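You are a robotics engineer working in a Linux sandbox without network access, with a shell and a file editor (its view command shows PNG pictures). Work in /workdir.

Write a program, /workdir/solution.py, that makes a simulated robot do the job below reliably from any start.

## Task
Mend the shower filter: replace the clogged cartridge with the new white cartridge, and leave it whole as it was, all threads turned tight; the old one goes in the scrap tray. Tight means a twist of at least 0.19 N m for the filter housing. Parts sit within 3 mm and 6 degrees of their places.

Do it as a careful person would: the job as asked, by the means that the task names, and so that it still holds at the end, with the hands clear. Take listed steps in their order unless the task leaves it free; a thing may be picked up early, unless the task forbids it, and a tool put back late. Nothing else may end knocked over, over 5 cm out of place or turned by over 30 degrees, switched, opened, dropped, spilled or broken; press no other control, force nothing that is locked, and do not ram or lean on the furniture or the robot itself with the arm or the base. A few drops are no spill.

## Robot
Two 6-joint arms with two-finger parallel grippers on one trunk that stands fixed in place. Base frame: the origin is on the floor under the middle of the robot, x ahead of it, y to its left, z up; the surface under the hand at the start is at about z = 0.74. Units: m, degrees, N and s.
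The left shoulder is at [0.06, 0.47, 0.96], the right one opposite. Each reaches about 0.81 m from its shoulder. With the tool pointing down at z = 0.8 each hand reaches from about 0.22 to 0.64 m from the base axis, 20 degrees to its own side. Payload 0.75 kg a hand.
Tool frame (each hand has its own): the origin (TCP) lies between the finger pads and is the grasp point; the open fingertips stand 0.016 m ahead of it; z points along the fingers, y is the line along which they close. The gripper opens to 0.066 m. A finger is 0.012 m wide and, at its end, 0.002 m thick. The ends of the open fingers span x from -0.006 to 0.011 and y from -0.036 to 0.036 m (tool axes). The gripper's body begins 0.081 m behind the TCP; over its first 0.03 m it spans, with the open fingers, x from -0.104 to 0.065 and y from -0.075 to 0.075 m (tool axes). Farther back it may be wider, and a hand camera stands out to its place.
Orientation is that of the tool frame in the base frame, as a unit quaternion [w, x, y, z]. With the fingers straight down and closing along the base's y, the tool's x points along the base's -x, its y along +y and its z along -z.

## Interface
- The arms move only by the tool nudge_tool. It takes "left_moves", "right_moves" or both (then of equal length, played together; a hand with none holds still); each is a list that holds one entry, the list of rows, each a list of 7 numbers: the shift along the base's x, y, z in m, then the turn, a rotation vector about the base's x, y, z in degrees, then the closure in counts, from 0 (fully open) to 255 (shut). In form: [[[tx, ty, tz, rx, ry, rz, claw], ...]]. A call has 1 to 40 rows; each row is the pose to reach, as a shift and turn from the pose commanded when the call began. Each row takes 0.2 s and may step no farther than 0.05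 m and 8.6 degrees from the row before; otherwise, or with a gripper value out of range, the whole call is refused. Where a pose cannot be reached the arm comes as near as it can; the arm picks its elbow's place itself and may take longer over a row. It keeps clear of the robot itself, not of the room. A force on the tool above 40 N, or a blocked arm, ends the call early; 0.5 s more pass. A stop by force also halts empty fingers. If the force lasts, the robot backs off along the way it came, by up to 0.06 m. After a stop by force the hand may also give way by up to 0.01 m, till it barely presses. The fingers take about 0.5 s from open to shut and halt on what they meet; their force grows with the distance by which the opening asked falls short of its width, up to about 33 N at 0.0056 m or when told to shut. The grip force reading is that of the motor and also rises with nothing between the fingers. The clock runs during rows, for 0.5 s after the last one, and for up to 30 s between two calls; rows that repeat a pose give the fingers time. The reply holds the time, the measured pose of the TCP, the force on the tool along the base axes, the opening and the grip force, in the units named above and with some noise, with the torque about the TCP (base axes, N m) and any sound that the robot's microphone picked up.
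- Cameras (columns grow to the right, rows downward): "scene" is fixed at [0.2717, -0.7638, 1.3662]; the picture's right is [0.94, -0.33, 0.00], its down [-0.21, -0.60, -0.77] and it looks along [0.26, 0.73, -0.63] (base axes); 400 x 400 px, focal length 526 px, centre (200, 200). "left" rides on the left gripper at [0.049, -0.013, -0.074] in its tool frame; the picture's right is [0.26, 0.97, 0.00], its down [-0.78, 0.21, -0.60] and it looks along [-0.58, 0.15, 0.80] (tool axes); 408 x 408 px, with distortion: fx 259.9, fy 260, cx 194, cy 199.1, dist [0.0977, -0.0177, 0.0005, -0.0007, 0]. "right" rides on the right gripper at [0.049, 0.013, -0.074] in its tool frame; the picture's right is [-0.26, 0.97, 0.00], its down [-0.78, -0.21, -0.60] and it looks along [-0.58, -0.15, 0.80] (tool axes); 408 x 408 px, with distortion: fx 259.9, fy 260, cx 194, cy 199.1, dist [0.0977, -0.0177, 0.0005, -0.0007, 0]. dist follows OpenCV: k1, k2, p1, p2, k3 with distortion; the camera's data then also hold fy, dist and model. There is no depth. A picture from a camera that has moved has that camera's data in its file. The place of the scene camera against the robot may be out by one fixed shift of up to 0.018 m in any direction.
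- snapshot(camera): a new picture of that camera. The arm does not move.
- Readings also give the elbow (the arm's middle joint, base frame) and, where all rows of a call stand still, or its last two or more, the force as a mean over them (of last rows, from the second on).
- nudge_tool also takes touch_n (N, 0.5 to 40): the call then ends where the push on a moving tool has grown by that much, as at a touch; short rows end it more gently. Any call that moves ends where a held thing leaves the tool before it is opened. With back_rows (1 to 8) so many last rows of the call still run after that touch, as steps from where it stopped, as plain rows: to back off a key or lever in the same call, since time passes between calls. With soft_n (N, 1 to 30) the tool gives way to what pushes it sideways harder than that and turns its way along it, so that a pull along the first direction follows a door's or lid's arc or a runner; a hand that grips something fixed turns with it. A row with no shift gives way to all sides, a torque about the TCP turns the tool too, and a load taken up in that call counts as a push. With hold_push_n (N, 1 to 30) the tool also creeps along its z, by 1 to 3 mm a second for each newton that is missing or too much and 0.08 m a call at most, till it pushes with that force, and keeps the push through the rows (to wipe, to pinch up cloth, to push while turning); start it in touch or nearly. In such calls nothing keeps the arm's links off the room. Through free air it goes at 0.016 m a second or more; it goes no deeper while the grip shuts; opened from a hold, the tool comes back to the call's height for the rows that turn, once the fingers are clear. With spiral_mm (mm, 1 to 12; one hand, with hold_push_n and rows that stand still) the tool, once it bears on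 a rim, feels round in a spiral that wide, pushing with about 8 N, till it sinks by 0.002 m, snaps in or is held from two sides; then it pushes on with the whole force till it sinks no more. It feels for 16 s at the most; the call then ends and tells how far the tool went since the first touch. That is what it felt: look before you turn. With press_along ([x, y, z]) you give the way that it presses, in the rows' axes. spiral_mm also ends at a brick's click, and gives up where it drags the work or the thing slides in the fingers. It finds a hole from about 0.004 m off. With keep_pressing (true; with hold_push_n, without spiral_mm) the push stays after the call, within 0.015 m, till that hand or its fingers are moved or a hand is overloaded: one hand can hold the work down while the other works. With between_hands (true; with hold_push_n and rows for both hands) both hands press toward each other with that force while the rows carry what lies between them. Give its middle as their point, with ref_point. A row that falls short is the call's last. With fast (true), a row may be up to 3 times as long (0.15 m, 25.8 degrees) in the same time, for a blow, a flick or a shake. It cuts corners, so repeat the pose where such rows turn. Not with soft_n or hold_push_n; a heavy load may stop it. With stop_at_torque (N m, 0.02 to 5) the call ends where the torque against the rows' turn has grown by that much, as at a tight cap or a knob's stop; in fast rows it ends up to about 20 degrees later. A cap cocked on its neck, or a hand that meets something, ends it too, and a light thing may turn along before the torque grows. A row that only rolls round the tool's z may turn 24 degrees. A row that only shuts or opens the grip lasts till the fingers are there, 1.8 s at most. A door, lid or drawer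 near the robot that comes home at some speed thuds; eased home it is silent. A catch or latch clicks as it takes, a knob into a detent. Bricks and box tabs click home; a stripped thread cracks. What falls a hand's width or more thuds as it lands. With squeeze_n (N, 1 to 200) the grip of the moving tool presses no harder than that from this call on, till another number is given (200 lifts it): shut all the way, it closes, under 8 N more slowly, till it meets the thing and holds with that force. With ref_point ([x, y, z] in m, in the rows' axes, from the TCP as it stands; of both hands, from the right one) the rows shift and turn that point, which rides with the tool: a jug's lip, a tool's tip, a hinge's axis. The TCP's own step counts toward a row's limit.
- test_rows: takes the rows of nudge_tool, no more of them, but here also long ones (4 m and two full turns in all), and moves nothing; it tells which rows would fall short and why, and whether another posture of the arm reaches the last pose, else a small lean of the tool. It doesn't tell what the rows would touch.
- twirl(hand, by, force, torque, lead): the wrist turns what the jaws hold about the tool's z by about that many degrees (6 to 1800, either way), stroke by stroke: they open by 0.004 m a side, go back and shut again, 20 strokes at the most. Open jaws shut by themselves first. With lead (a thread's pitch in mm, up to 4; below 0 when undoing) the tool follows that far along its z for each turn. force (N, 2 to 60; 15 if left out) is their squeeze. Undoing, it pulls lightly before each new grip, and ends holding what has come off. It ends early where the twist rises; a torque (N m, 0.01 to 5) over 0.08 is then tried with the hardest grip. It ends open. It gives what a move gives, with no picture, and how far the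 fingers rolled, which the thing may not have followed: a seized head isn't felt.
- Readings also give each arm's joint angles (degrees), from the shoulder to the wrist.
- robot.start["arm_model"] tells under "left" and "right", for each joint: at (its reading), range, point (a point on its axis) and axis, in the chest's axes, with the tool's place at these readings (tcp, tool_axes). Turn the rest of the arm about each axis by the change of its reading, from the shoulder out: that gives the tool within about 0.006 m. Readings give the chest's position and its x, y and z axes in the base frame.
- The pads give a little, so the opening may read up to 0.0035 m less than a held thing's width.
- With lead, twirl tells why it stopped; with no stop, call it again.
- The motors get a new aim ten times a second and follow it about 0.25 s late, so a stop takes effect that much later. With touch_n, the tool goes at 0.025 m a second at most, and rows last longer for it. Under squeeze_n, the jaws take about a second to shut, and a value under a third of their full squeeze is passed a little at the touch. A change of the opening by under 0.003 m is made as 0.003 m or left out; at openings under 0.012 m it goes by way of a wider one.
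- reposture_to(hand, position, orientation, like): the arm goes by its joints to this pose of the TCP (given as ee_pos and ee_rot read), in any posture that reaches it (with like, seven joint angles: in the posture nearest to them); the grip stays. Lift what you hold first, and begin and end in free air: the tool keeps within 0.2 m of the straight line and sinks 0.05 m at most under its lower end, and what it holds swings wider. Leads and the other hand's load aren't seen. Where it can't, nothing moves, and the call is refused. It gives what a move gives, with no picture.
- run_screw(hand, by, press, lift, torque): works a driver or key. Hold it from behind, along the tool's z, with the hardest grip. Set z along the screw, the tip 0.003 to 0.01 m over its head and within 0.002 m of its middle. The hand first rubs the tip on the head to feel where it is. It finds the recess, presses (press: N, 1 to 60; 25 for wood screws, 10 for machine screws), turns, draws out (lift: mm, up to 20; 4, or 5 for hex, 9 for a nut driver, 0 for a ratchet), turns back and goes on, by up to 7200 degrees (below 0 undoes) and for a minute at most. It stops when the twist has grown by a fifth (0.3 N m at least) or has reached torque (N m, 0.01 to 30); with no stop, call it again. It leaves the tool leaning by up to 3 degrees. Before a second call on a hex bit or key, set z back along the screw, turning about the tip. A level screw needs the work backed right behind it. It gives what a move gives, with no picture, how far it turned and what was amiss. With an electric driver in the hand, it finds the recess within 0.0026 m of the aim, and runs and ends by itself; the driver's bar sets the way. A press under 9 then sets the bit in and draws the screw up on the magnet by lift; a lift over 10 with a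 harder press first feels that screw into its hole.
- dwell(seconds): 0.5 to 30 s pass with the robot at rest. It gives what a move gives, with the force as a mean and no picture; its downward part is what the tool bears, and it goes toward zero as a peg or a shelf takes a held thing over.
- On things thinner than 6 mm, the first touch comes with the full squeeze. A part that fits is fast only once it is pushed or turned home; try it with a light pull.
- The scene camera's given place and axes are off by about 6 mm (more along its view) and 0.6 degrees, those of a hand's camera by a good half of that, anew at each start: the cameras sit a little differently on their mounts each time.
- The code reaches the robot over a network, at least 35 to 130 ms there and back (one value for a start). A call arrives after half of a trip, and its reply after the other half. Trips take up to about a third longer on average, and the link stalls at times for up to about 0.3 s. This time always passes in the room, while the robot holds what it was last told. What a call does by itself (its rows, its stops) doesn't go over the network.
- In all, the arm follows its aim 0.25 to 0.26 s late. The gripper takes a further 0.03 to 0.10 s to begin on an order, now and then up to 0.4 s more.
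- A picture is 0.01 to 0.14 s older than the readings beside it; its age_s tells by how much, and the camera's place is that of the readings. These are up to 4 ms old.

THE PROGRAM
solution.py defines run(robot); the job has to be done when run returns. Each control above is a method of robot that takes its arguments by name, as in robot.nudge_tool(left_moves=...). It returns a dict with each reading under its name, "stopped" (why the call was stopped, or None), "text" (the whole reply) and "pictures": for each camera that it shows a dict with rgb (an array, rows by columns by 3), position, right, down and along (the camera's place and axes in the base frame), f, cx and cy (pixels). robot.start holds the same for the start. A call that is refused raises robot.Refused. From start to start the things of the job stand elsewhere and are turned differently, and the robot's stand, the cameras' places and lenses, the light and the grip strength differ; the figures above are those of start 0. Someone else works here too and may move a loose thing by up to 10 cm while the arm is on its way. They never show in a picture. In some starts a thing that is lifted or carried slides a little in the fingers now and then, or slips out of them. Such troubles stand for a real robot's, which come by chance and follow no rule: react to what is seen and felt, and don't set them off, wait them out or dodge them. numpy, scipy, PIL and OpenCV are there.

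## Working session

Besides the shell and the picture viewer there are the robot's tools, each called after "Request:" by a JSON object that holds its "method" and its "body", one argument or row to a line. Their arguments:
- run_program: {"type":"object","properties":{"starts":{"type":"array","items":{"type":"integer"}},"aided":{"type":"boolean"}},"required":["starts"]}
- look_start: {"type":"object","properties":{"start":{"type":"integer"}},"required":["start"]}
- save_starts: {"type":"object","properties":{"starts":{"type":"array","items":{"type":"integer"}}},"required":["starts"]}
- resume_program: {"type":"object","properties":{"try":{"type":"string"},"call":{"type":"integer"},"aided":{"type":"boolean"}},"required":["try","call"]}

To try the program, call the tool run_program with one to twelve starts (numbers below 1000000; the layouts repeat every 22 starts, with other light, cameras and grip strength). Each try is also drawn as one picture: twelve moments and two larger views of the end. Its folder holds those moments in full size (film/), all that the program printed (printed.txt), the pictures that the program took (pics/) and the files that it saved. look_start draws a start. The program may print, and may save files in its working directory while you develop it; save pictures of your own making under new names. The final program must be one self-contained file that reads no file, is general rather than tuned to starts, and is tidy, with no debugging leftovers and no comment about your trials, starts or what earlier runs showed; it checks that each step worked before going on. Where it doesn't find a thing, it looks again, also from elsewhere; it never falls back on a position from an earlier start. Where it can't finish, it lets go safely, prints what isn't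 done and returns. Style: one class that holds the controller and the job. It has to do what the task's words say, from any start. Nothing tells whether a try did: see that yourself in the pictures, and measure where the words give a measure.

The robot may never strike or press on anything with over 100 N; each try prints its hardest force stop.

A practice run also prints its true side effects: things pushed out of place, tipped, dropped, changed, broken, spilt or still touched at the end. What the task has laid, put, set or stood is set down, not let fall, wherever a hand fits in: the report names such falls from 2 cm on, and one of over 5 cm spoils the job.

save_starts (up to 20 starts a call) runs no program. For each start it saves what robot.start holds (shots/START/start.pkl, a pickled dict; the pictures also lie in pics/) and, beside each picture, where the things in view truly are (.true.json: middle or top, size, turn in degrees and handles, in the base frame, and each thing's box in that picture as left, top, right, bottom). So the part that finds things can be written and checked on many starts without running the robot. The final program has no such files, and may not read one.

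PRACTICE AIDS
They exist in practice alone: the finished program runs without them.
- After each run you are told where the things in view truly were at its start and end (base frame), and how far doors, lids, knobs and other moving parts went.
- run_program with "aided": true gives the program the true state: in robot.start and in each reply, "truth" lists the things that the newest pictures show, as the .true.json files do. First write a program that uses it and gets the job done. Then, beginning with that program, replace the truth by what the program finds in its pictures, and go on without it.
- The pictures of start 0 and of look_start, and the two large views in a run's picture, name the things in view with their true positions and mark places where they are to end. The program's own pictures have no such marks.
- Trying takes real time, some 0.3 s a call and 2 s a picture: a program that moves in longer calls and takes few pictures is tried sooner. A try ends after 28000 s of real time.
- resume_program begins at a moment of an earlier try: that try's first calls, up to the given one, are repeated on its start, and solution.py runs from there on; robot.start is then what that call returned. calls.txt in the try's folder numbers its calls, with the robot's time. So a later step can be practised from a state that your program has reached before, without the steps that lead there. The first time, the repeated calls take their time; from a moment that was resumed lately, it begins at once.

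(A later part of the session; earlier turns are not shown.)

View /workdir/dev/v.png

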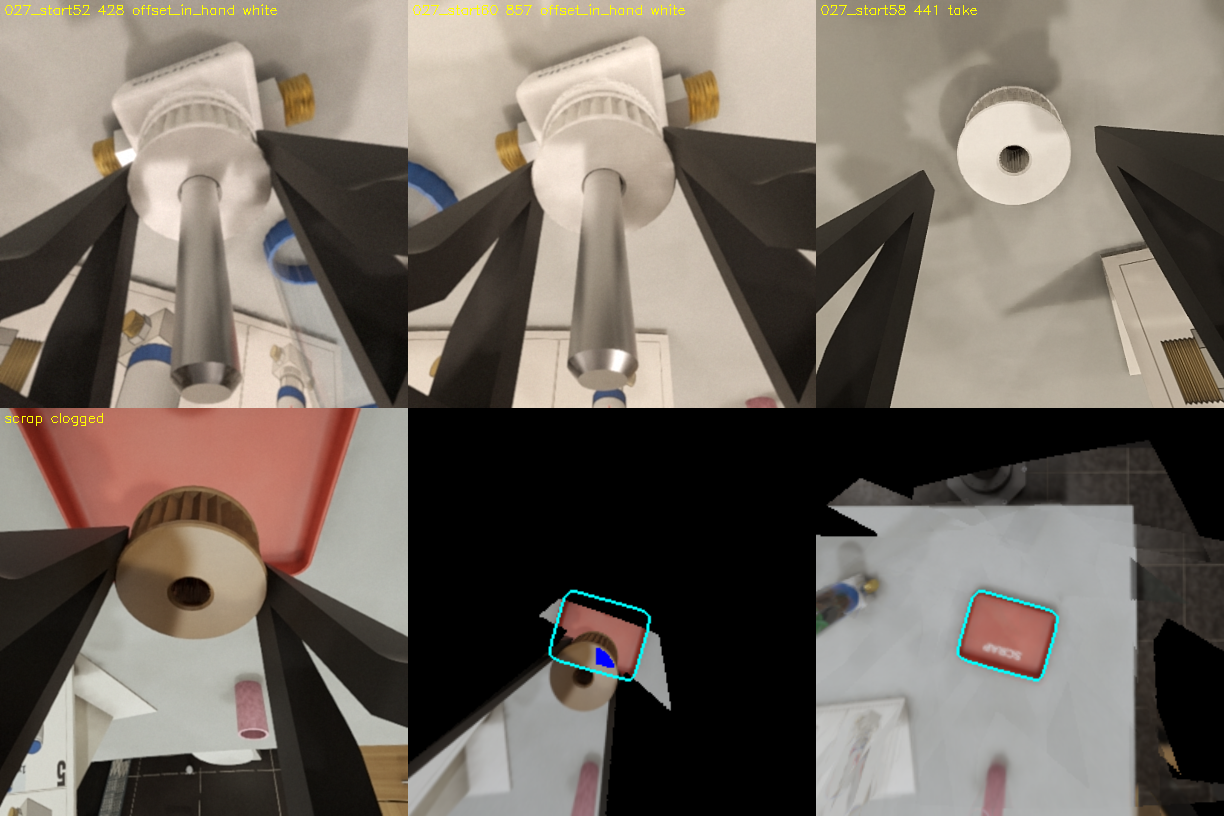

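```bash
cd /workdir/dev && wc -l p_head.py p_see.py p_job.py core.py && cat p_head.py && cat p_see.py
```

```text
   553 p_head.py
   282 p_see.py
   536 p_job.py
  1372 core.py
  2743 total
"""Mends a shower filter: swaps its clogged cartridge for the new one and closes it tight.

Each arm first calibrates its joints and camera on the printed leaflet. The right hand then takes
the filter apart and puts it together again; it keeps the loose head from turning by pressing it
onto the table. The left hand carries the clogged cartridge on to the scrap tray.
"""
from collections import namedtuple
from contextlib import suppress
from itertools import product

import cv2
import numpy as np
from scipy.ndimage import binary_opening, distance_transform_edt, gaussian_filter1d, label
from scipy.spatial import KDTree
from scipy.spatial.transform import Rotation

DEG = np.pi / 180
UP = np.array([0.0, 0.0, 1.0])
DOWN = np.diag([-1.0, 1.0, -1.0])

# The arms: friction play and stiffness of the six joints, and the wrist's reach.
HANDS = ("left", "right")
JOINTS = [0, 1, 3, 4, 5, 6]
PLAY = np.array([0.15, 0.75, 0.45, 0.17, 0.17, 0.2]) * DEG
STIFFNESS = np.array([43.0, 265.0, 227.0, 78.0, 37.0, 10.4])
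MOST_SAG, LEAST_ELBOW = 4.0 * DEG, 22.0 * DEG
REACH, HAND_LENGTH, ROLL = 0.586, 0.2, 140.0
OPEN, SHUT = 0, 255
REST = {"left": [0.33, 0.33, 1.03], "right": [0.36, -0.42, 1.03]}

# The hand, in the tool frame: fingertip corners, one finger's outline, and boxes that hold it all.
FINGER_CORNERS = np.array([[0.00775, 0.033, 0.0145], [0.00775, -0.033, 0.0145]])
FINGER = np.array([[x, y, 0.016] for x in (-0.005, 0.009) for y in (0.033, 0.036)]
                  + [[x, y, -0.045] for x in (-0.024, 0.026) for y in (0.032, 0.072)])
HAND_BOXES = np.array([[[-0.012, -0.045, -0.02], [0.016, 0.045, 0.016]],
                       [[-0.03, -0.07, -0.081], [0.03, 0.07, -0.02]],
                       [[0.025, -0.045, -0.1], [0.07, 0.045, -0.06]],
                       [[-0.104, -0.075, -0.25], [0.065, 0.075, -0.081]]])

# Expected errors of the camera's seat (shift, turn) and of the six joints' readings.
ERROR_SCALE = np.r_[0.003, 0.003, 0.006, np.array([0.35, 0.35, 0.35, 2.0, 0.4, 0.4, 3.0, 3.0, 3.0]) * DEG]

# Poses from which the table is looked over: x, y, z, yaw and two leans.
SWEEP = {
    "left": [(0.40, 0.30, 1.03, -30, 0, 12), (0.44, 0.20, 0.97, -70, -8, -14), (0.31, 0.16, 0.96, -35, 10, -22),
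             (0.34, 0.14, 1.05, -10, 0, 20), (0.42, 0.08, 1.02, -40, 0, -18), (0.36, 0.02, 0.96, -45, -10, 0),
             (0.31, 0.03, 1.0, 0, 6, -14), (0.32, -0.04, 0.98, -25, -8, -22)],
    "right": [(0.36, -0.50, 1.05, 0, 0, 18), (0.36, -0.44, 1.04, 40, 0, 0), (0.43, -0.34, 0.96, 60, 10, -8),
              (0.31, -0.30, 0.96, 10, -10, -20), (0.35, -0.28, 1.05, 10, 0, 22), (0.42, -0.22, 1.03, 20, 0, -18),
              (0.34, -0.16, 0.96, 35, 10, 2), (0.40, -0.10, 1.02, -20, -8, -4), (0.32, -0.08, 1.04, 10, 0, 18),
              (0.30, -0.02, 0.98, -10, 8, -20)],
}
SWEEP_SHIFTS = (0.0, 0.04, 0.08)
WORK_AREA, TRAY_AREA = np.array([0.5, -0.22]), np.array([0.5, 0.15])

# The parts: radii of the top's rim and hole, height, width, and how far below the top they are held.
Shape = namedtuple("Shape", "rim hole height width depth")
CARTRIDGE = Shape(0.0238, 0.0065, 0.025, 0.047, 0.002)
SHAPES = {"white": CARTRIDGE, "black": CARTRIDGE, "green": CARTRIDGE, "clogged": CARTRIDGE,
          "housing": Shape(0.0234, 0.0, 0.103, 0.058, 0.028), "rod": Shape(0.0054, 0.0037, 0.123, 0.011, 0.0),
          "filter": Shape(0.0234, 0.0, 0.133, 0.058, 0.028)}
TABLE, TRAY_FLOOR, TRAY_RIM, TRAY_STEP = 0.74, 0.004, 0.015, 0.003
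SEAT_HEIGHT, CLOSED_HEIGHT, THREAD_TRAVEL, THREAD_ANGLE = 0.042, 0.133, 0.005, 900.0
CLEARANCE = 0.03

# Coloured marks that tell how a thing lies: their height, and their places along and across it.
MARKS = {"brass": (0.015, [[0.0455, 0.0], [-0.0455, 0.0]]),
         "housing": (0.03, [[0.044, 0.027], [0.044, -0.027], [-0.051, 0.015], [-0.051, -0.015]]),
         **dict.fromkeys(("black", "green", "clogged"),
                         (0.0235, [[along, across] for along in (-0.01, 0.01) for across in (-0.021, 0.021)]))}

# The pitch at which a fallen part is gripped, to stand upright after a quarter turn.
RIGHTING = 50

# Forces (N) that tell of a touch and that hold the head down; torques (N m) aimed at and accepted.
TOUCH, PRESS = 8.0, 20.0
TIGHT, TIGHT_ENOUGH = 0.46, 0.36


def turn(rotvec):
    return Rotation.from_rotvec(rotvec).as_matrix()


def rotvec(matrix):
    return Rotation.from_matrix(matrix).as_rotvec()


def attitude(yaw, lean=(0.0, 0.0)):
    """Tool axes: fingers down, leaned about the base's x and y, then turned by yaw."""
    return turn(UP * yaw * DEG) @ turn([lean[0] * DEG, lean[1] * DEG, 0.0]) @ DOWN


def apart(first, second):
    """Distance as seen from above."""
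    return np.linalg.norm(np.asarray(first)[..., :2] - np.asarray(second)[..., :2], axis=-1)


def at_height(place, height):
    return np.r_[place[:2], height]


def wrap(angle, period=360.0):
    return (angle + period / 2) % period - period / 2


def likeness(name, colours):
    """How well colours, taken against the table's, suit a thing: 0 to 1."""
    grey = np.maximum(colours.mean(axis=-1), 0.05)
    red, green, blue = np.moveaxis(colours, -1, 0) / grey
    neutral = np.clip(1.5 - np.ptp(colours, axis=-1) / grey / 0.2, 0, 1)
    return np.nan_to_num(np.clip({
        "housing": (blue - red) / 0.3,
        "green": (green - np.maximum(red, blue)) / 0.15,
        "clogged": np.minimum(np.minimum(red - green, green - blue) / 0.1, (0.65 - red + green) / 0.15),
        "black": neutral * np.minimum((1.0 - grey) / 0.3, 1),
        "white": neutral * np.minimum((grey - 0.65) / 0.35, 1),
        "table": neutral * np.minimum((grey - 0.6) / 0.2, 1),
        "tray": np.minimum(red - green - 0.4, red - 2 * green + blue - 0.3) / 0.3,
        "brass": np.minimum((green - blue - 0.3) / 0.2, (red - green) / 0.1),
    }[name], 0, 1))


def largest(mask):
    """The largest connected patch of a mask."""
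    labels, count = label(mask)
    return labels == 1 + np.bincount(labels.ravel(), minlength=count + 2)[1:].argmax()


def filled_hull(shape, cells):
    """A mask of the convex hull of some (row, column) cells."""
    mask = np.zeros(shape, np.uint8)
    if len(cells):
        cv2.fillConvexPoly(mask, cv2.convexHull(np.int32(cells)[:, ::-1].copy()), 1)
    return mask > 0


def robust_fit(misses, scale, noise, rounds=12):
    """Gauss-Newton from zero with a prior of the given scale; far outliers count little."""
    x = np.zeros(len(scale))
    for _ in range(rounds):
        miss = misses(x * scale)
        slope = np.transpose([(misses((x + 1e-3 * unit) * scale) - miss) / 1e-3 for unit in np.eye(len(x))])
        weight = 1 / (1 + (miss / max(noise, 2.5 * np.median(np.abs(miss)))) ** 2) / noise ** 2
        step = np.linalg.solve(slope.T @ (weight[:, None] * slope) + np.eye(len(x)), slope.T @ (weight * miss) + x)
        x = x - step / max(1.0, np.abs(step).max() / 1.5)
    return x * scale, np.median(np.abs(miss))


class FilterMender:
    """The controller and the job.

    A setback that can be made good raises InterruptedError; one that ends the job, RuntimeError.
    """

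    def __init__(self, robot):
        self.robot = robot
        self.fatal = RuntimeError, ValueError, robot.Refused
        self.reading = robot.start
        self.model = robot.start["arm_model"]
        self.chest = np.array(robot.start["chest position"])
        self.shoulder = {hand: self.chest + self.model[hand]["point"][1] for hand in HANDS}
        self.offsets = {hand: np.zeros(6) for hand in HANDS}
        self.mount = {hand: np.zeros(6) for hand in HANDS}
        self.sag = {hand: np.zeros(6) for hand in HANDS}
        self.lead = {hand: np.zeros(6) for hand in HANDS}
        self.claw = {hand: OPEN for hand in HANDS}
        self.command = {hand: self.read_pose(hand) for hand in HANDS}
        self.aim, self.table_colour = {}, {}
        for hand in HANDS:
            self.reaim(hand)
        self.push = 0.0
        self.table = TABLE
        self.tops = {}
        self.mounted = [None, None, None, "housing"]
        self.order = []
        self.unscrewed = 0.0
        self.held, self.pitch, self.dropped = None, 0, None
        self.leaflet = np.zeros((0, 3))
        self.tray = self.tray_depths = self.spots = self.spot_costs = None
        self.origin = self.heading = self.closed = None

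    # Kinematics

    def chain(self, hand, angles):
        """Joint points, joint axes, TCP and tool axes for six joint angles."""
        model = self.model[hand]
        spin, shift, points, axes = np.eye(3), self.chest, [], []
        for joint, angle in zip(JOINTS, angles):
            axis = np.array(model["axis"][joint]) / np.linalg.norm(model["axis"][joint])
            point = np.array(model["point"][joint])
            points.append(spin @ point + shift)
            axes.append(spin @ axis)
            step = turn(axis * (angle - model["at"][joint] * DEG))
            shift = shift + spin @ (point - step @ point)
            spin = spin @ step
        tool = Rotation.from_matrix(np.transpose(model["tool_axes"])).as_matrix()
        return np.array(points), np.array(axes), spin @ model["tcp"] + shift, spin @ tool

    def solve(self, hand, position, axes, angles):
        """Joint angles near the given ones that put the tool at a pose."""
        for _ in range(40):
            points, joint_axes, tcp, tool = self.chain(hand, angles)
            error = np.r_[position - tcp, 0.3 * rotvec(axes @ tool.T)]
            if np.abs(error).max() < 1e-5:
                break
            jacobian = np.r_[np.cross(joint_axes, tcp - points).T, 0.3 * joint_axes.T]
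            step = np.linalg.solve(jacobian.T @ jacobian + 1e-5 * np.eye(6), jacobian.T @ error)
            angles = angles + step / max(1.0, np.abs(step).max() / 0.3)
            angles[2] = max(angles[2], LEAST_ELBOW)
        return angles

    def read_pose(self, hand):
        w, x, y, z = self.reading[hand + "_ee_rot"]
        return np.array(self.reading[hand + "_ee_pos"]), Rotation.from_quat([x, y, z, w]).as_matrix()

    def read_angles(self, hand):
        coarse = np.array(self.reading[hand + "_joint angles"])[JOINTS] * DEG
        return self.solve(hand, *self.read_pose(hand), coarse)

    def pose(self, hand):
        """Where the tool truly is."""
        return self.chain(hand, self.read_angles(hand) + self.offsets[hand])[2:]

    def bearing(self, hand, place):
        """The direction from the shoulder to a place, in degrees."""
        x, y = place[:2] - self.shoulder[hand][:2]
        return np.arctan2(y, x) / DEG

    def reaches(self, hand, position, yaw, lean):
        """Whether the wrist gets there; below the shoulder, that joint's stop shortens the reach."""
        wrist = position - HAND_LENGTH * attitude(yaw, lean)[:, 2] - self.shoulder[hand]
        return np.linalg.norm(wrist) <= REACH + 0.3 * min(wrist[2], 0)

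    def lean_for(self, hand, position, yaw, pitch):
        """The fingers' lean at a position: the pitch, and as much more outward as it takes to get there."""
        outward = turn(UP * (self.bearing(hand, position) - yaw) * DEG)[:2, :2] @ [0, -1]
        leans = [[0, -pitch] + more * outward for more in range(0, 40, 3)]
        return next((lean for lean in leans if self.reaches(hand, position, yaw, lean)), leans[-1])

    # Motion

    def home(self, hand):
        """Sends the arm to its rest by an absolute pose, so that the commanded pose is known."""
        self.reading = self.robot.reposture_to(hand=hand, position=REST[hand], orientation=[0.0, 0.0, 1.0, 0.0],
                                               like=self.reading[hand + "_joint angles"])
        self.command[hand] = np.array(REST[hand]), DOWN
        self.sag[hand] = self.read_angles(hand) - self.solve(hand, *self.command[hand], self.read_angles(hand))
        self.reaim(hand)

    def reaim(self, hand):
        """Makes the tool's present pose the aim."""
        position, axes = self.pose(hand)
        bearing = self.bearing(hand, position)
        yaw = bearing + wrap(np.arctan2(-axes[0, 1], axes[1, 1]) / DEG - bearing)
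        self.aim[hand] = np.r_[position, yaw, rotvec(turn(-UP * yaw * DEG) @ axes @ DOWN)[:2] / DEG]

    def nudge(self, hand, rows):
        self.reading = self.robot.nudge_tool(**{hand + "_moves": [rows]})
        if self.reading["stopped"] or "out of reach" in self.reading["text"]:
            self.command[hand], self.push = self.read_pose(hand), 0.0
            self.reaim(hand)
            raise InterruptedError(self.reading["stopped"] or f"the {hand} hand fell short of its aim")

    def send(self, hand, postures):
        """Plays commanded joint postures as rows."""
        poses = []
        last_position, last_axes = self.command[hand]
        for angles in postures:
            position, axes = self.chain(hand, angles)[2:]
            shift, spin = position - last_position, rotvec(axes @ last_axes.T)
            count = int(max(np.linalg.norm(shift) / 0.045, np.linalg.norm(spin) / (8.2 * DEG))) + 1
            poses += [(last_position + shift * k / count, turn(spin * k / count) @ last_axes)
                      for k in range(1, count + 1)]
            last_position, last_axes = position, axes
        while poses:
            origin, frame = self.command[hand]
            rows = []
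            for position, axes in poses[:40]:
                spin = rotvec(axes @ frame.T) / DEG
                if np.linalg.norm(spin) > 170:
                    break
                rows.append([*map(float, position - origin), *map(float, spin), self.claw[hand]])
            self.nudge(hand, rows)
            self.command[hand], poses = poses[len(rows) - 1], poses[len(rows):]

    def posture(self, hand, aim, near):
        """Joint readings at which the tool truly is at aim (x, y, z, yaw, two leans)."""
        offsets = self.offsets[hand]
        return self.solve(hand, aim[:3], attitude(aim[3], aim[4:]), near + offsets) - offsets

    def bias(self, hand, angles):
        """What a command must add to the joints to make up for their sag and to bear down with the push."""
        points, axes, tcp, _ = self.chain(hand, angles + self.offsets[hand])
        return -self.push * np.cross(axes, tcp - points)[:, 2] / STIFFNESS - self.sag[hand]

    def learn_sag(self, hand, commanded):
        error = self.read_angles(hand) - commanded
        self.sag[hand] = np.clip(self.sag[hand], error - PLAY, error + PLAY).clip(-MOST_SAG, MOST_SAG)

    def move(self, hand, position=None, yaw=None, lean=None, speed=0.15, free=True):
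        """Moves the tool on a straight line, leading each joint by its friction while it is in free air."""
        start = self.aim[hand]
        goal = np.r_[start[:3] if position is None else position, start[3] if yaw is None else yaw,
                     start[4:] if lean is None else lean]
        span = goal - start
        count = int(max(np.linalg.norm(span[:3]) / speed, np.linalg.norm(span[3:]) / 38.0) / 0.2) + 1
< truncated lines 313-589 >
... 0, 1))
        miss = steps[best] + reach / 40 * (before - after) / np.minimum(before + after - 2 * peak, -1e-6)
        sight = centre + spokes * radius - self.camera(view)[0]
        pixel = np.linalg.norm(sight, axis=1) / view["lens"][0, 0]
        good = np.isfinite(colours).all(axis=(1, 2)) & (peak >= np.maximum(before, after)) & (peak * pixel > 5)
        parallax = -(spokes * sight).sum(axis=1) / sight[:, 2]
        return np.c_[spokes[:, :2], parallax, np.ones(len(best)), miss, pixel][good]

    def fit_rim(self, views, centre, radius):
        """Refines a level circle on its edges; gives its centre and the share of it that fits."""
        scale, change = np.array([0.02, 0.02, 0.003, 0.0002]), np.zeros(4)
        for width in np.array([1.0, 0.7, 0.5, 0.5]) * min(0.004, radius / 4):
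            edges = np.concatenate([self.rim_edges(view, centre + change[:3], radius + change[3], width)
                                    for view in views])
            slope, miss, pixel = edges[:, :4], edges[:, 4] + edges[:, :4] @ change, edges[:, 5]
            for tolerance in (4.0, 2.0, 1.0, 0.7, 0.5, 0.5):
                weight = 0.25 / pixel ** 2 / (1 + ((miss - slope @ change) / (tolerance * pixel)) ** 2) ** 2
                change = np.linalg.solve(slope.T @ (weight[:, None] * slope) + np.diag(scale ** -2.0),
                                         slope.T @ (weight * miss))
        return centre + change[:3], (np.abs(miss - slope @ change) < pixel).sum() / (72 * len(views))

    def ring_scores(self, name, colours, step):
        """For each cell of a plan, how much it looks like the middle of a part's top."""
        shape = SHAPES[name]
        along, across = (np.nan_to_num(slope) for slope in np.gradient(colours, axis=(0, 1)))
        tensor = np.array([(a * b).sum(axis=2) for a, b in ((along, along), (along, across), (across, across))])
        tensor /= tensor[0] + tensor[2] + 0.04 ** 2
        u, v = np.mgrid[-15:16, -15:16] * step
        distance = np.maximum(np.hypot(u, v), 1e-6)

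        def mean(image, weights, factor=1.0):
            return cv2.filter2D(image, -1, weights * factor / weights.sum(), borderType=cv2.BORDER_CONSTANT)

        def ring(radius):
            band = np.exp(-((distance - radius) / (0.8 * step)) ** 2)
            return sum(mean(part, band, k / distance ** 2) for part, k in zip(tensor, (u * u, 2 * u * v, v * v)))

        face = (distance > shape.hole + step) & (distance < shape.rim - step)
        inside = ring(shape.hole) if shape.hole else 1 - ring(0.6 * shape.rim)
        tint = 1.0 if name in ("rod", self.held) else mean(likeness(name, colours), face)
        return ring(shape.rim) * (1 + inside) / 2 * tint

    def window(self, grid, near, half):
        """The cells of a plan that are near a place and clear of the leaflet's drawings."""
        clear = KDTree(self.leaflet).query(grid, distance_upper_bound=0.04)[0] > 0.03
        return clear & (np.abs(grid[..., :2] - near[:2]).max(axis=2) < half)

    def spot(self, name, views, places, half):
        """The middle of an upright part's top, if the views show it near one of the places and at that height."""
        rim = SHAPES[name].rim
        best, best_score, step = None, 0.4, rim / 12
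        self.score = 0, 0
        for near in np.reshape(places, (-1, 3)):
            grid, colours = self.plan(views, near, half + 16 * step, step)
            scores = self.ring_scores(name, colours, step) * self.window(grid, near, half)
            if scores.max() > 0.25:
                rough = grid[np.unravel_index(scores.argmax(), scores.shape)]
                top, share = self.fit_rim(views, rough, rim)
                self.score = max(self.score, (scores.max() * (0.5 + share), share))
                if scores.max() * (0.5 + share) > best_score:
                    best, best_score = top, scores.max() * (0.5 + share)
        return best

    def spot_marks(self, name, views, near, half, least=0.15):
        """The middle and heading at which a thing's marks best fit the views, or None."""
        (height, marks), step = MARKS[name], 0.0015
        plans = [self.plan([view], at_height(near, self.table + height), half + 0.06, step) for view in views]
        shown = np.sum([np.isfinite(colours[..., 0]) for _, colours in plans], axis=0)
        tint = np.sum([likeness(name, colours) for _, colours in plans], axis=0) / np.maximum(shown, min(len(views), 2))
        tint = cv2.GaussianBlur(tint, (0, 0), 0.005 / step) ** (1 / len(marks))
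        grid, best = plans[0][0], (0.0, None, None)
        window = self.window(grid, near, half)
        if name != "brass":
            window &= KDTree(self.spots[:, :2]).query(grid[..., :2], distance_upper_bound=0.03)[0] < 0.025
            window &= np.all([apart(grid, top) > 0.045 for other, top in self.tops.items()
                              if other != name and name not in self.mounted], axis=0)
        for heading in range(0, 360, 2):
            shifts = np.round(marks @ turn(UP * heading * DEG)[:2, :2].T / step).astype(int)
            scores = np.prod([np.roll(tint, -shift, (0, 1)) for shift in shifts], axis=0) * window
            if scores.max() > best[0]:
                best = scores.max(), grid[np.unravel_index(scores.argmax(), scores.shape)], heading
        self.score = best[0], 0
        return best[1:] if best[0] > least else None

    def tray_plan(self, views):
        """A plan of the tray's side of the table, at the height of its rim."""
        return self.plan(views, at_height(TRAY_AREA, TABLE + TRAY_RIM), 0.4, TRAY_STEP)

    def spot_tray(self, views):
        """Notes the red tray's outline and, for a cartridge's top, the place in its middle."""
        grid, colours = self.tray_plan(views)
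        red = largest(binary_opening(likeness("tray", colours) > 0.5))
        inside = filled_hull(red.shape, np.argwhere(red))
        self.tray_depths = TRAY_STEP * (distance_transform_edt(inside) - distance_transform_edt(~inside))
        if inside.any() and self.tray_depths.max() > 0.05:
            middle = grid[self.tray_depths > self.tray_depths.max() - 0.01].mean(axis=0)
            self.tray = at_height(middle, self.table + TRAY_FLOOR + CARTRIDGE.height)

    def check_tray(self, view):
        """It is a setback if a view does not show the tray within its noted outline."""
        grid, colours = self.tray_plan([view])
        red, bare = (binary_opening(likeness(name, colours) > 0.5, np.ones((3, 3))) for name in ("tray", "table"))
        red &= apart(grid, self.tray) < 0.2
        fitting = red & (self.tray_depths > 0)
        stray = red & (self.tray_depths < -0.015) | bare & (self.tray_depths > 0.015)
        self.score = fitting.sum(), stray.sum()
        if fitting.sum() < 100 + 6 * stray.sum():
            self.tray = None
            raise InterruptedError("the scrap tray has moved")

    def note_leaflet(self, points):
        """Spreads points over the leaning sheet on which the tracked print lies."""
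        points = points[(points[:, 2] > TABLE + 0.02) & (apart(points, self.chest) < 1.1)]
        on_sheet = np.abs(points[:, 0] - np.median(points[:, 0])) < 0.15
        for tolerance in (0.05, 0.03, 0.02, 0.02):
            middle = points[on_sheet].mean(axis=0)
            normal = np.linalg.svd(points[on_sheet] - middle, full_matrices=False)[2][2]
            on_sheet = np.abs((points - middle) @ normal) < tolerance
        level = np.cross(normal, UP) / np.linalg.norm(np.cross(normal, UP))
        rising = np.cross(level, normal) / np.cross(level, normal)[2]
        along = (points[on_sheet] - middle) @ level
        self.leaflet = np.array([middle + level * a + rising * (z - middle[2])
                                 for a in np.linspace(along.min() - 0.03, along.max() + 0.03, 20)
                                 for z in np.linspace(TABLE, TABLE + 0.27, 12)])

    def map_table(self, views):
        """Notes places on the table, at a cost where they are near its edges, the tray or the leaflet."""
        step = 0.005
        grid, colours = self.plan(views, at_height(WORK_AREA, self.table), 0.5, step)
        bare = largest(binary_opening(likeness("table", colours) > 0.5, np.ones((5, 5))))
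        known = np.any([apart(grid, top) < 0.17 for top in self.tops.values()], axis=0)
        whole = filled_hull(bare.shape, np.argwhere(bare))
        free = whole & (bare | known) & (likeness("tray", colours) < 0.5)
        behind = np.r_[self.leaflet, self.leaflet + [0.3, 0, 0]]
        free &= ~filled_hull(bare.shape, (behind - grid[0, 0])[:, :2] / step)
        room, inland = (distance_transform_edt(np.pad(mask, 1))[1:-1:2, 1:-1:2] * step for mask in (free, whole))
        costs = 2 * np.maximum(0.08 - room, 0) + 0.5 * np.maximum(0.16 - inland, 0)
        self.spots, self.spot_costs = grid[::2, ::2][room > 0.045], costs[room > 0.045]

    # Planning

    def obstacles(self, name, place):
        """Balls (x, y, z, radius) that cover what is in the way of handling a part at a place."""
        balls = [[*point, 0.015] for point in self.leaflet]
        handled = self.tops["rod"] if name == "filter" else place
        for other, top in self.tops.items():
            if other != name and apart(top, handled) > 0.03:
                radius = SHAPES[other].width / 2 + 0.003
                heights = np.arange(top[2] - radius / 2, top[2] - SHAPES[other].height, -0.012)
                balls += [[*top[:2], z, radius] for z in heights]
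                if other == "rod":
                    balls.append([*top[:2], self.table, 0.055])
        return np.array([ball for ball in balls if apart(ball, place) < 0.3]).reshape(-1, 4)

    @staticmethod
    def room(balls, tcp, yaw, pitch):
        """The gap between the open hand and the nearest ball, as far as it matters."""
        local = ((balls[:, :3] - tcp) @ attitude(yaw, (0, -pitch)))[:, None]
        gaps = np.linalg.norm(local - np.clip(local, HAND_BOXES[:, 0], HAND_BOXES[:, 1]), axis=2) - balls[:, 3:]
        return gaps.min(initial=0.025)

    def stance(self, hand, name, top, pitch, liking=None):
        """The yaw at which the hand reaches a part with the most room round it, or None."""
        tcp = top - UP * SHAPES[name].depth
        above = at_height(top, self.table + 0.225) if name == "housing" else top + 0.05 * UP
        bearing = self.bearing(hand, top)
        balls = self.obstacles(name, top)
        best, best_score = None, -np.inf
        for yaw in bearing + np.arange(-ROLL - 10, ROLL + 11, 10):
            within = all(self.reaches(hand, position, yaw, (0, -pitch)) for position in (tcp, above))
            if not within or (pitch and abs(yaw - bearing) > 60):
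                continue
            room = self.room(balls, tcp, yaw, pitch)
            score = room - 5e-5 * abs(yaw - bearing if liking is None else wrap(yaw - liking, 180))
            if room > 0.004 and score > best_score:
                best, best_score = yaw, score
        return best

    def cross_grip(self, hand, name, middle, heading, along, flip, pitch):
        """A grip across a lying part: the room that the hand has there, then its place, yaw and pitch."""
        tcp = middle + along * turn(UP * heading * DEG)[:, 0]
        roll = wrap(heading + flip - self.bearing(hand, tcp))
        yaw = self.bearing(hand, tcp) + roll
        if pitch:
            fits = 60 <= abs(roll) <= ROLL and self.reaches(hand, tcp + 0.07 * UP, yaw, (0, -pitch))
        else:
            fits = abs(roll) <= ROLL and np.linalg.norm(self.lean_for(hand, tcp, yaw, 0)) < 13
        return self.room(self.obstacles(name, tcp), tcp, yaw, pitch) if fits else -np.inf, tcp, yaw, pitch

    def righting_grip(self, hand, name, middle, heading):
        """The place, yaw and pitch at which to grip a lying part to stand it up there, or None."""
        shape = SHAPES[name]
        along, raised = shape.depth - shape.height / 2, at_height(middle, self.table + shape.height - shape.depth)
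        room, *grip = self.cross_grip(hand, name, middle, heading, along, 0, RIGHTING)
        room = min(room, self.cross_grip(hand, name, raised, heading, along, 0, RIGHTING - 90)[0])
        return grip if room > 0.004 else None

    def least_pitch(self, hand, name, *tops):
        """How far the fingers must lean outward to hold a part at all these places, or None."""
        for pitch in (0, 10, 18, 25, 32, 40):
            if all(self.stance(hand, name, top, pitch) is not None for top in tops):
                return pitch
        return None

    def free_place(self, name, cost, suits, avoid=()):
        """The cheapest place on the table for a part's top that is clear of all else and suits."""
        places = self.spots
        costs = cost(places) + self.spot_costs
        others = [(other, top) for other, top in self.tops.items() if other != name and other not in self.mounted]
        for other, top in [*others, *avoid]:
            if (name, other) != ("filter", "rod"):
                tall = max(SHAPES[name].height, SHAPES[other].height) > 0.05
                gap = apart(places, top) - (0.105 if tall else 0.075)
                costs = np.where(gap > 0, costs + 3 * np.maximum(0.03 - gap, 0), np.inf)
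        tops = places[np.argsort(costs)[:np.isfinite(costs).sum()]] + UP * SHAPES[name].height
        return next((top for top in tops if suits(top)), None)

    def handover(self):
        """A place that both hands reach."""
        def cost(places):
            return np.maximum(*(apart(places, self.shoulder[hand]) for hand in HANDS))

        def suits(top):
            return all(self.least_pitch(hand, "clogged", top) is not None for hand in HANDS)

        return self.free_place("clogged", cost, suits)

    def parking(self, name, hand="right", pitch=0):
        """A place near the filter at which a part is out of the way."""
        def cost(places):
            return apart(places, self.tops["rod"]) + 3 * np.maximum(apart(places, self.shoulder[hand]) - 0.52, 0)

        def suits(top):
            return self.stance(hand, name, top, pitch) is not None

        passing = self.handover() if "clogged" not in self.order else None
        for avoid in ([] if passing is None else [("housing", passing)]), []:
            top = self.free_place(name, cost, suits, avoid)
            if top is not None:
                return top
        raise RuntimeError(f"there is no room on the table for the {name} part")

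    def workplace(self):
        """The nearest place for the filter at which the right hand can lift the housing off upright."""
        def cost(places):
            return apart(places, self.tops["rod"]) + 9 * np.maximum(apart(places, self.shoulder["right"]) - 0.52, 0)

        def suits(top):
            passed = apart(np.linspace(self.tops["rod"], top, 20), self.tops["white"]).min()
            return passed > 0.08 and self.stance("right", "filter", top, 0) is not None

        return self.free_place("filter", cost, suits)
```

```bash
cd /workdir/dev && sed -n 305,553p p_head.py
```

```text
        span = goal - start
        count = int(max(np.linalg.norm(span[:3]) / speed, np.linalg.norm(span[3:]) / 38.0) / 0.2) + 1
        shares = np.r_[0.4, np.arange(1, count)] / count if count > 2 else np.arange(1, count) / count
        angles = self.posture(hand, start, self.read_angles(hand))
        postures = []
        for share in [*shares, 1 - 0.35 / count, 1.0]:
            following = self.posture(hand, start + share * span, angles)
            step, angles = following - angles, following
            moving = np.abs(step) > 0.01 * DEG
            self.lead[hand] = np.where(moving, np.sign(step) * PLAY, self.lead[hand]) * free
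            postures.append(angles + self.lead[hand] + self.bias(hand, angles))
        self.aim[hand] = goal
        sag = self.sag[hand]
        self.send(hand, postures)
        if free:
            self.learn_sag(hand, postures[-1])
        return sag

    def settle(self, hand, sideways=0.0007, upright=0.002):
        """Creeps the joints onto the aim and slackens them there."""
        aim = self.aim[hand]
        goal = self.posture(hand, aim, self.read_angles(hand))
        for attempt in range(12):
            position, axes = self.pose(hand)
            askew = 0.1 * np.linalg.norm(rotvec(axes @ attitude(aim[3], aim[4:]).T)[:2])
            if max(max(apart(position, aim), askew) / sideways, abs(position[2] - aim[2]) / upright) < 1 + attempt / 12:
                break
            slack = goal - self.sag[hand]
            led = slack + PLAY * np.clip((goal - self.read_angles(hand)) / (0.1 * DEG), -1, 1)
            self.send(hand, [led, led, slack])
            self.lead[hand] = np.zeros(6)
            self.learn_sag(hand, led)

    def hold(self, hand, rows=1):
        """Rests at the aim with slack joints and the present push."""
        angles = self.posture(hand, self.aim[hand], self.read_angles(hand))
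        self.lead[hand] = np.zeros(6)
        self.send(hand, [angles + self.bias(hand, angles)] * rows)

    def relax(self, hand):
        """Takes all strain out of the arm where it is."""
        self.push = 0.0
        for _ in range(2):
            self.aim[hand][:3] = self.pose(hand)[0]
            self.hold(hand, 2)

    def press(self, hand, force):
        """Bears down on what the hand holds until the arm reads about that force."""
        self.aim[hand][:3] = self.pose(hand)[0]
        self.push = max(self.push, 0.75 * force)
        for _ in range(4):
            self.hold(hand, 3)
            short = force - self.reading[hand + "_contact_force"][2]
            if short < 2 or self.push > force + 12:
                break
            self.push += min(short, 7.0)

    def twisting(self, hand):
        """The torque with which the hand turns clockwise, from the motors and from the roll joint's lag."""
        angles = self.read_angles(hand)
        lag = self.solve(hand, *self.command[hand], angles)[5] - angles[5]
        axis = self.chain(hand, angles)[1][5]
        return (self.reading[hand + "_ft_torque"][2] - STIFFNESS[5] * lag * axis[2]) / 2

    def lower(self, hand, height, step=0.005):
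        """Goes down step by step to a height; tells whether something bore the tool before that."""
        while self.aim[hand][2] > height + 1e-6:
            sag = self.move(hand, at_height(self.aim[hand], max(height, self.aim[hand][2] - step)), speed=0.04)
            bearing = self.reading[hand + "_contact_force"][2]
            if bearing > TOUCH / 2:
                self.sag[hand] = sag
            if bearing > TOUCH:
                return True
        return False

    def grip(self, hand, claw):
        self.claw[hand] = claw
        self.nudge(hand, [[0.0] * 6 + [claw]])

    # Cameras

    def look(self, hand):
        """A picture of the hand's camera, with the arm's joints as they stood."""
        self.hold(hand)
        return self.frame(hand, self.robot.snapshot(camera=hand)["pictures"][hand])

    def frame(self, hand, picture):
        points, axes, tcp, tool = self.chain(hand, self.read_angles(hand))
        basis = np.transpose([picture["right"], picture["down"], picture["along"]])
        return {
            "hand": hand, "rgb": picture["rgb"], "joints": (points, axes), "tool": (tcp, tool),
            "soft": cv2.GaussianBlur(picture["rgb"].astype(np.float32), (0, 0), 0.7),
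            "centre": np.array(picture["position"]), "basis": Rotation.from_matrix(basis).as_matrix(),
            "lens": np.array([[picture["f"], 0, picture["cx"]],
                              [0, picture.get("fy", picture["f"]), picture["cy"]], [0, 0, 1.0]]),
            "dist": np.array(picture.get("dist", np.zeros(5)), float),
        }

    def sweep(self, hand, shift=0.0):
        """Pictures of the whole table, shifted toward the hand's own side."""
        self.move(hand, at_height(self.aim[hand], max(self.aim[hand][2], 0.92)))
        views = []
        for x, y, z, yaw, *lean in SWEEP[hand]:
            self.move(hand, [x, y + shift * np.sign(self.shoulder[hand][1]), z], yaw, lean)
            views.append(self.look(hand))
        return views

    def camera(self, view, offsets=None, mount=None):
        """The true centre and axes of the camera that took a view."""
        offsets = self.offsets[view["hand"]] if offsets is None else offsets
        mount = self.mount[view["hand"]] if mount is None else mount
        centre, basis = view["centre"] + view["basis"] @ mount[:3], view["basis"] @ turn(mount[3:])
        points, axes = view["joints"]
        for point, step in zip(points[::-1], turn(axes * offsets[:, None])[::-1]):
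            centre, basis = point + step @ (centre - point), step @ basis
        return centre, basis

    @staticmethod
    def to_pixels(view, local):
        x, y = (local[..., :2] / np.maximum(local[..., 2:], 1e-3)).T
        k1, k2, p1, p2, k3 = view["dist"]
        r2 = np.minimum(x * x + y * y, 3.0)
        gain = 1 + r2 * (k1 + r2 * (k2 + r2 * k3))
        u = x * gain + 2 * p1 * x * y + p2 * (r2 + 2 * x * x)
        v = y * gain + p1 * (r2 + 2 * y * y) + 2 * p2 * x * y
        lens = view["lens"]
        return np.array([u * lens[0, 0] + lens[0, 2], v * lens[1, 1] + lens[1, 2]]).T

    @staticmethod
    def to_rays(view, pixels):
        flat = cv2.undistortPoints(np.array(pixels, float).reshape(-1, 1, 2), view["lens"], view["dist"])
        return np.c_[flat[:, 0], np.ones(len(flat))]

    def project(self, view, points):
        centre, basis = self.camera(view)
        return self.to_pixels(view, (points - centre) @ basis)

    def sample(self, view, image, points):
        """An image's values where points of the room appear in a view; NaN outside the picture."""
        pixels = self.project(view, points.reshape(-1, 3)).reshape(*points.shape[:2], 2).clip(-9, 999)
        return cv2.remap(image, pixels.astype(np.float32), None, cv2.INTER_LINEAR, borderValue=(np.nan,) * 4)

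    # Calibration

    @staticmethod
    def backdrop(views):
        """Each pixel at its brightest: only the fingers stay dark."""
        greys = [cv2.GaussianBlur(cv2.cvtColor(view["rgb"], cv2.COLOR_RGB2GRAY), (0, 0), 0.8) for view in views]
        return np.sort(greys, axis=0)[-3:].mean(axis=0).astype(np.float32)

    def match(self, views):
        """Follows printed detail through the views; gives (view, track, ray) per sighting."""
        backdrop = self.backdrop(views)
        clear = cv2.erode((backdrop > 0.55 * np.percentile(backdrop, 75)).astype(np.uint8), np.ones((9, 9)))
        sift, matcher, found = cv2.SIFT_create(1200, contrastThreshold=0.02), cv2.BFMatcher(), []
        for view in views:
            grey = cv2.resize(cv2.cvtColor(view["rgb"], cv2.COLOR_RGB2GRAY), None, fx=2, fy=2,
                              interpolation=cv2.INTER_CUBIC)
            keys, marks = sift.detectAndCompute(grey, cv2.resize(clear * 255, None, fx=2, fy=2))
            pixels = np.array([key.pt for key in keys]).reshape(-1, 2) / 2 - 0.375
            found.append((self.to_rays(view, pixels), marks) if len(keys) > 12 else None)
        parent = {}

        def root(node):
            while parent.setdefault(node, node) != node:
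                node = parent[node]
            return node

        usable = [index for index, entry in enumerate(found) if entry]
        for i in usable:
            for j in usable[:usable.index(i)]:
                pairs = [(a.queryIdx, a.trainIdx) for a, b in matcher.knnMatch(found[i][1], found[j][1], k=2)
                         if a.distance < 0.7 * b.distance]
                if len(pairs) < 12:
                    continue
                first, second = np.transpose(pairs)
                _, agree = cv2.findHomography(found[i][0][first, :2], found[j][0][second, :2], cv2.RANSAC, 0.003)
                if agree is not None and agree.sum() >= 12:
                    for a, b in np.array(pairs)[agree.ravel() > 0]:
                        parent[root((i, a))] = root((j, b))
        tracks = {}
        for node in list(parent):
            tracks.setdefault(root(node), []).append(node)
        tracks = [track for track in tracks.values() if len({i for i, _ in track}) == len(track) >= 3]
        seen = [(i, number, found[i][0][k]) for number, track in enumerate(tracks) for i, k in track]
        return [np.array(column) for column in zip(*seen)]

    def triangulate(self, views, sightings, offsets, mount):
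        """The tracked points, and how far each sighting misses its point, in pixels."""
        index, track, rays = sightings
        centres, bases = map(np.array, zip(*(self.camera(view, offsets, mount) for view in views)))
        lines = np.einsum("nij,nj->ni", bases[index], rays / np.linalg.norm(rays, axis=1)[:, None])
        across = np.eye(3) - lines[:, :, None] * lines[:, None]
        left, right = np.zeros((track.max() + 1, 3, 3)), np.zeros((track.max() + 1, 3, 1))
        np.add.at(left, track, across)
        np.add.at(right, track, across @ centres[index][:, :, None])
        points = np.linalg.solve(left + 1e-9 * np.eye(3), right)[:, :, 0]
        local = np.einsum("nji,nj->ni", bases[index], points[track] - centres[index])
        return points, (local[:, :2] / local[:, 2:] - rays[:, :2]) * views[0]["lens"][0, 0]

    def nominal(self, views, points):
        """Points of the tool frame in the camera's frame, as the readings have it."""
        return np.mean([(view["tool"][0] + points @ view["tool"][1].T - view["centre"]) @ view["basis"]
                        for view in views], axis=0)

    def finger_corners(self, views):
        """Pixels of the two fingertip corners that lie nearest to the camera."""
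        backdrop = self.backdrop(views)
        fine = cv2.resize(backdrop, None, fx=4, fy=4, interpolation=cv2.INTER_CUBIC)
        corners = []
        for corner in FINGER_CORNERS:
            outward = [0.001, -0.001 * np.sign(corner[1]), 0.0004]
            guess, beyond = self.to_pixels(views[0], self.nominal(views, np.array([corner, corner + outward])))
            left, top = np.maximum(4 * (guess - 40), 0).astype(int)
            window = fine[top:top + 320, left:left + 320]
            dark = window < np.mean(np.percentile(window, [3, 70]))
            _, labels, stats, _ = cv2.connectedComponentsWithStats(dark.astype(np.uint8))
            pixels = np.argwhere(labels == 1 + stats[1:, cv2.CC_STAT_AREA].argmax())[:, ::-1]
            reach = pixels @ (beyond - guess) / np.linalg.norm(beyond - guess)
            corners.append((pixels[reach > reach.max() - 1.5].mean(axis=0) + [left, top] + 0.5) / 4 - 0.5)
        return np.array(corners)

    def calibrate(self, hand, views):
        """Fits the joints' offsets and the camera's seat; returns the tracked points, or None."""
        sightings = self.match(views)
        if not sightings or (np.bincount(sightings[0]) >= 15).sum() < 4:
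            return None
        corners, nominal = self.finger_corners(views), self.nominal(views, FINGER_CORNERS)

        def finger_misses(mount):
            return (self.to_pixels(views[0], (nominal - mount[:3]) @ turn(mount[3:])) - corners).ravel()

        mount, _ = robust_fit(finger_misses, ERROR_SCALE[:6], 0.5)
        guess = np.r_[mount, np.zeros(6)]

        def misses(change):
            errors = guess + change
            tracked = self.triangulate(views, sightings, errors[6:], errors[:6])[1].ravel()
            return np.r_[tracked, np.tile(finger_misses(errors[:6]), 2)]

        change, miss = robust_fit(misses, ERROR_SCALE, 0.6, rounds=18)
        if miss > 0.3:
            return None
        self.mount[hand], self.offsets[hand] = np.split(guess + change, 2)
        points, misfit = self.triangulate(views, sightings, self.offsets[hand], self.mount[hand])
        worst = np.zeros(len(points))
        np.maximum.at(worst, sightings[1], np.linalg.norm(misfit, axis=1))
        return points[worst < 1.0]
```

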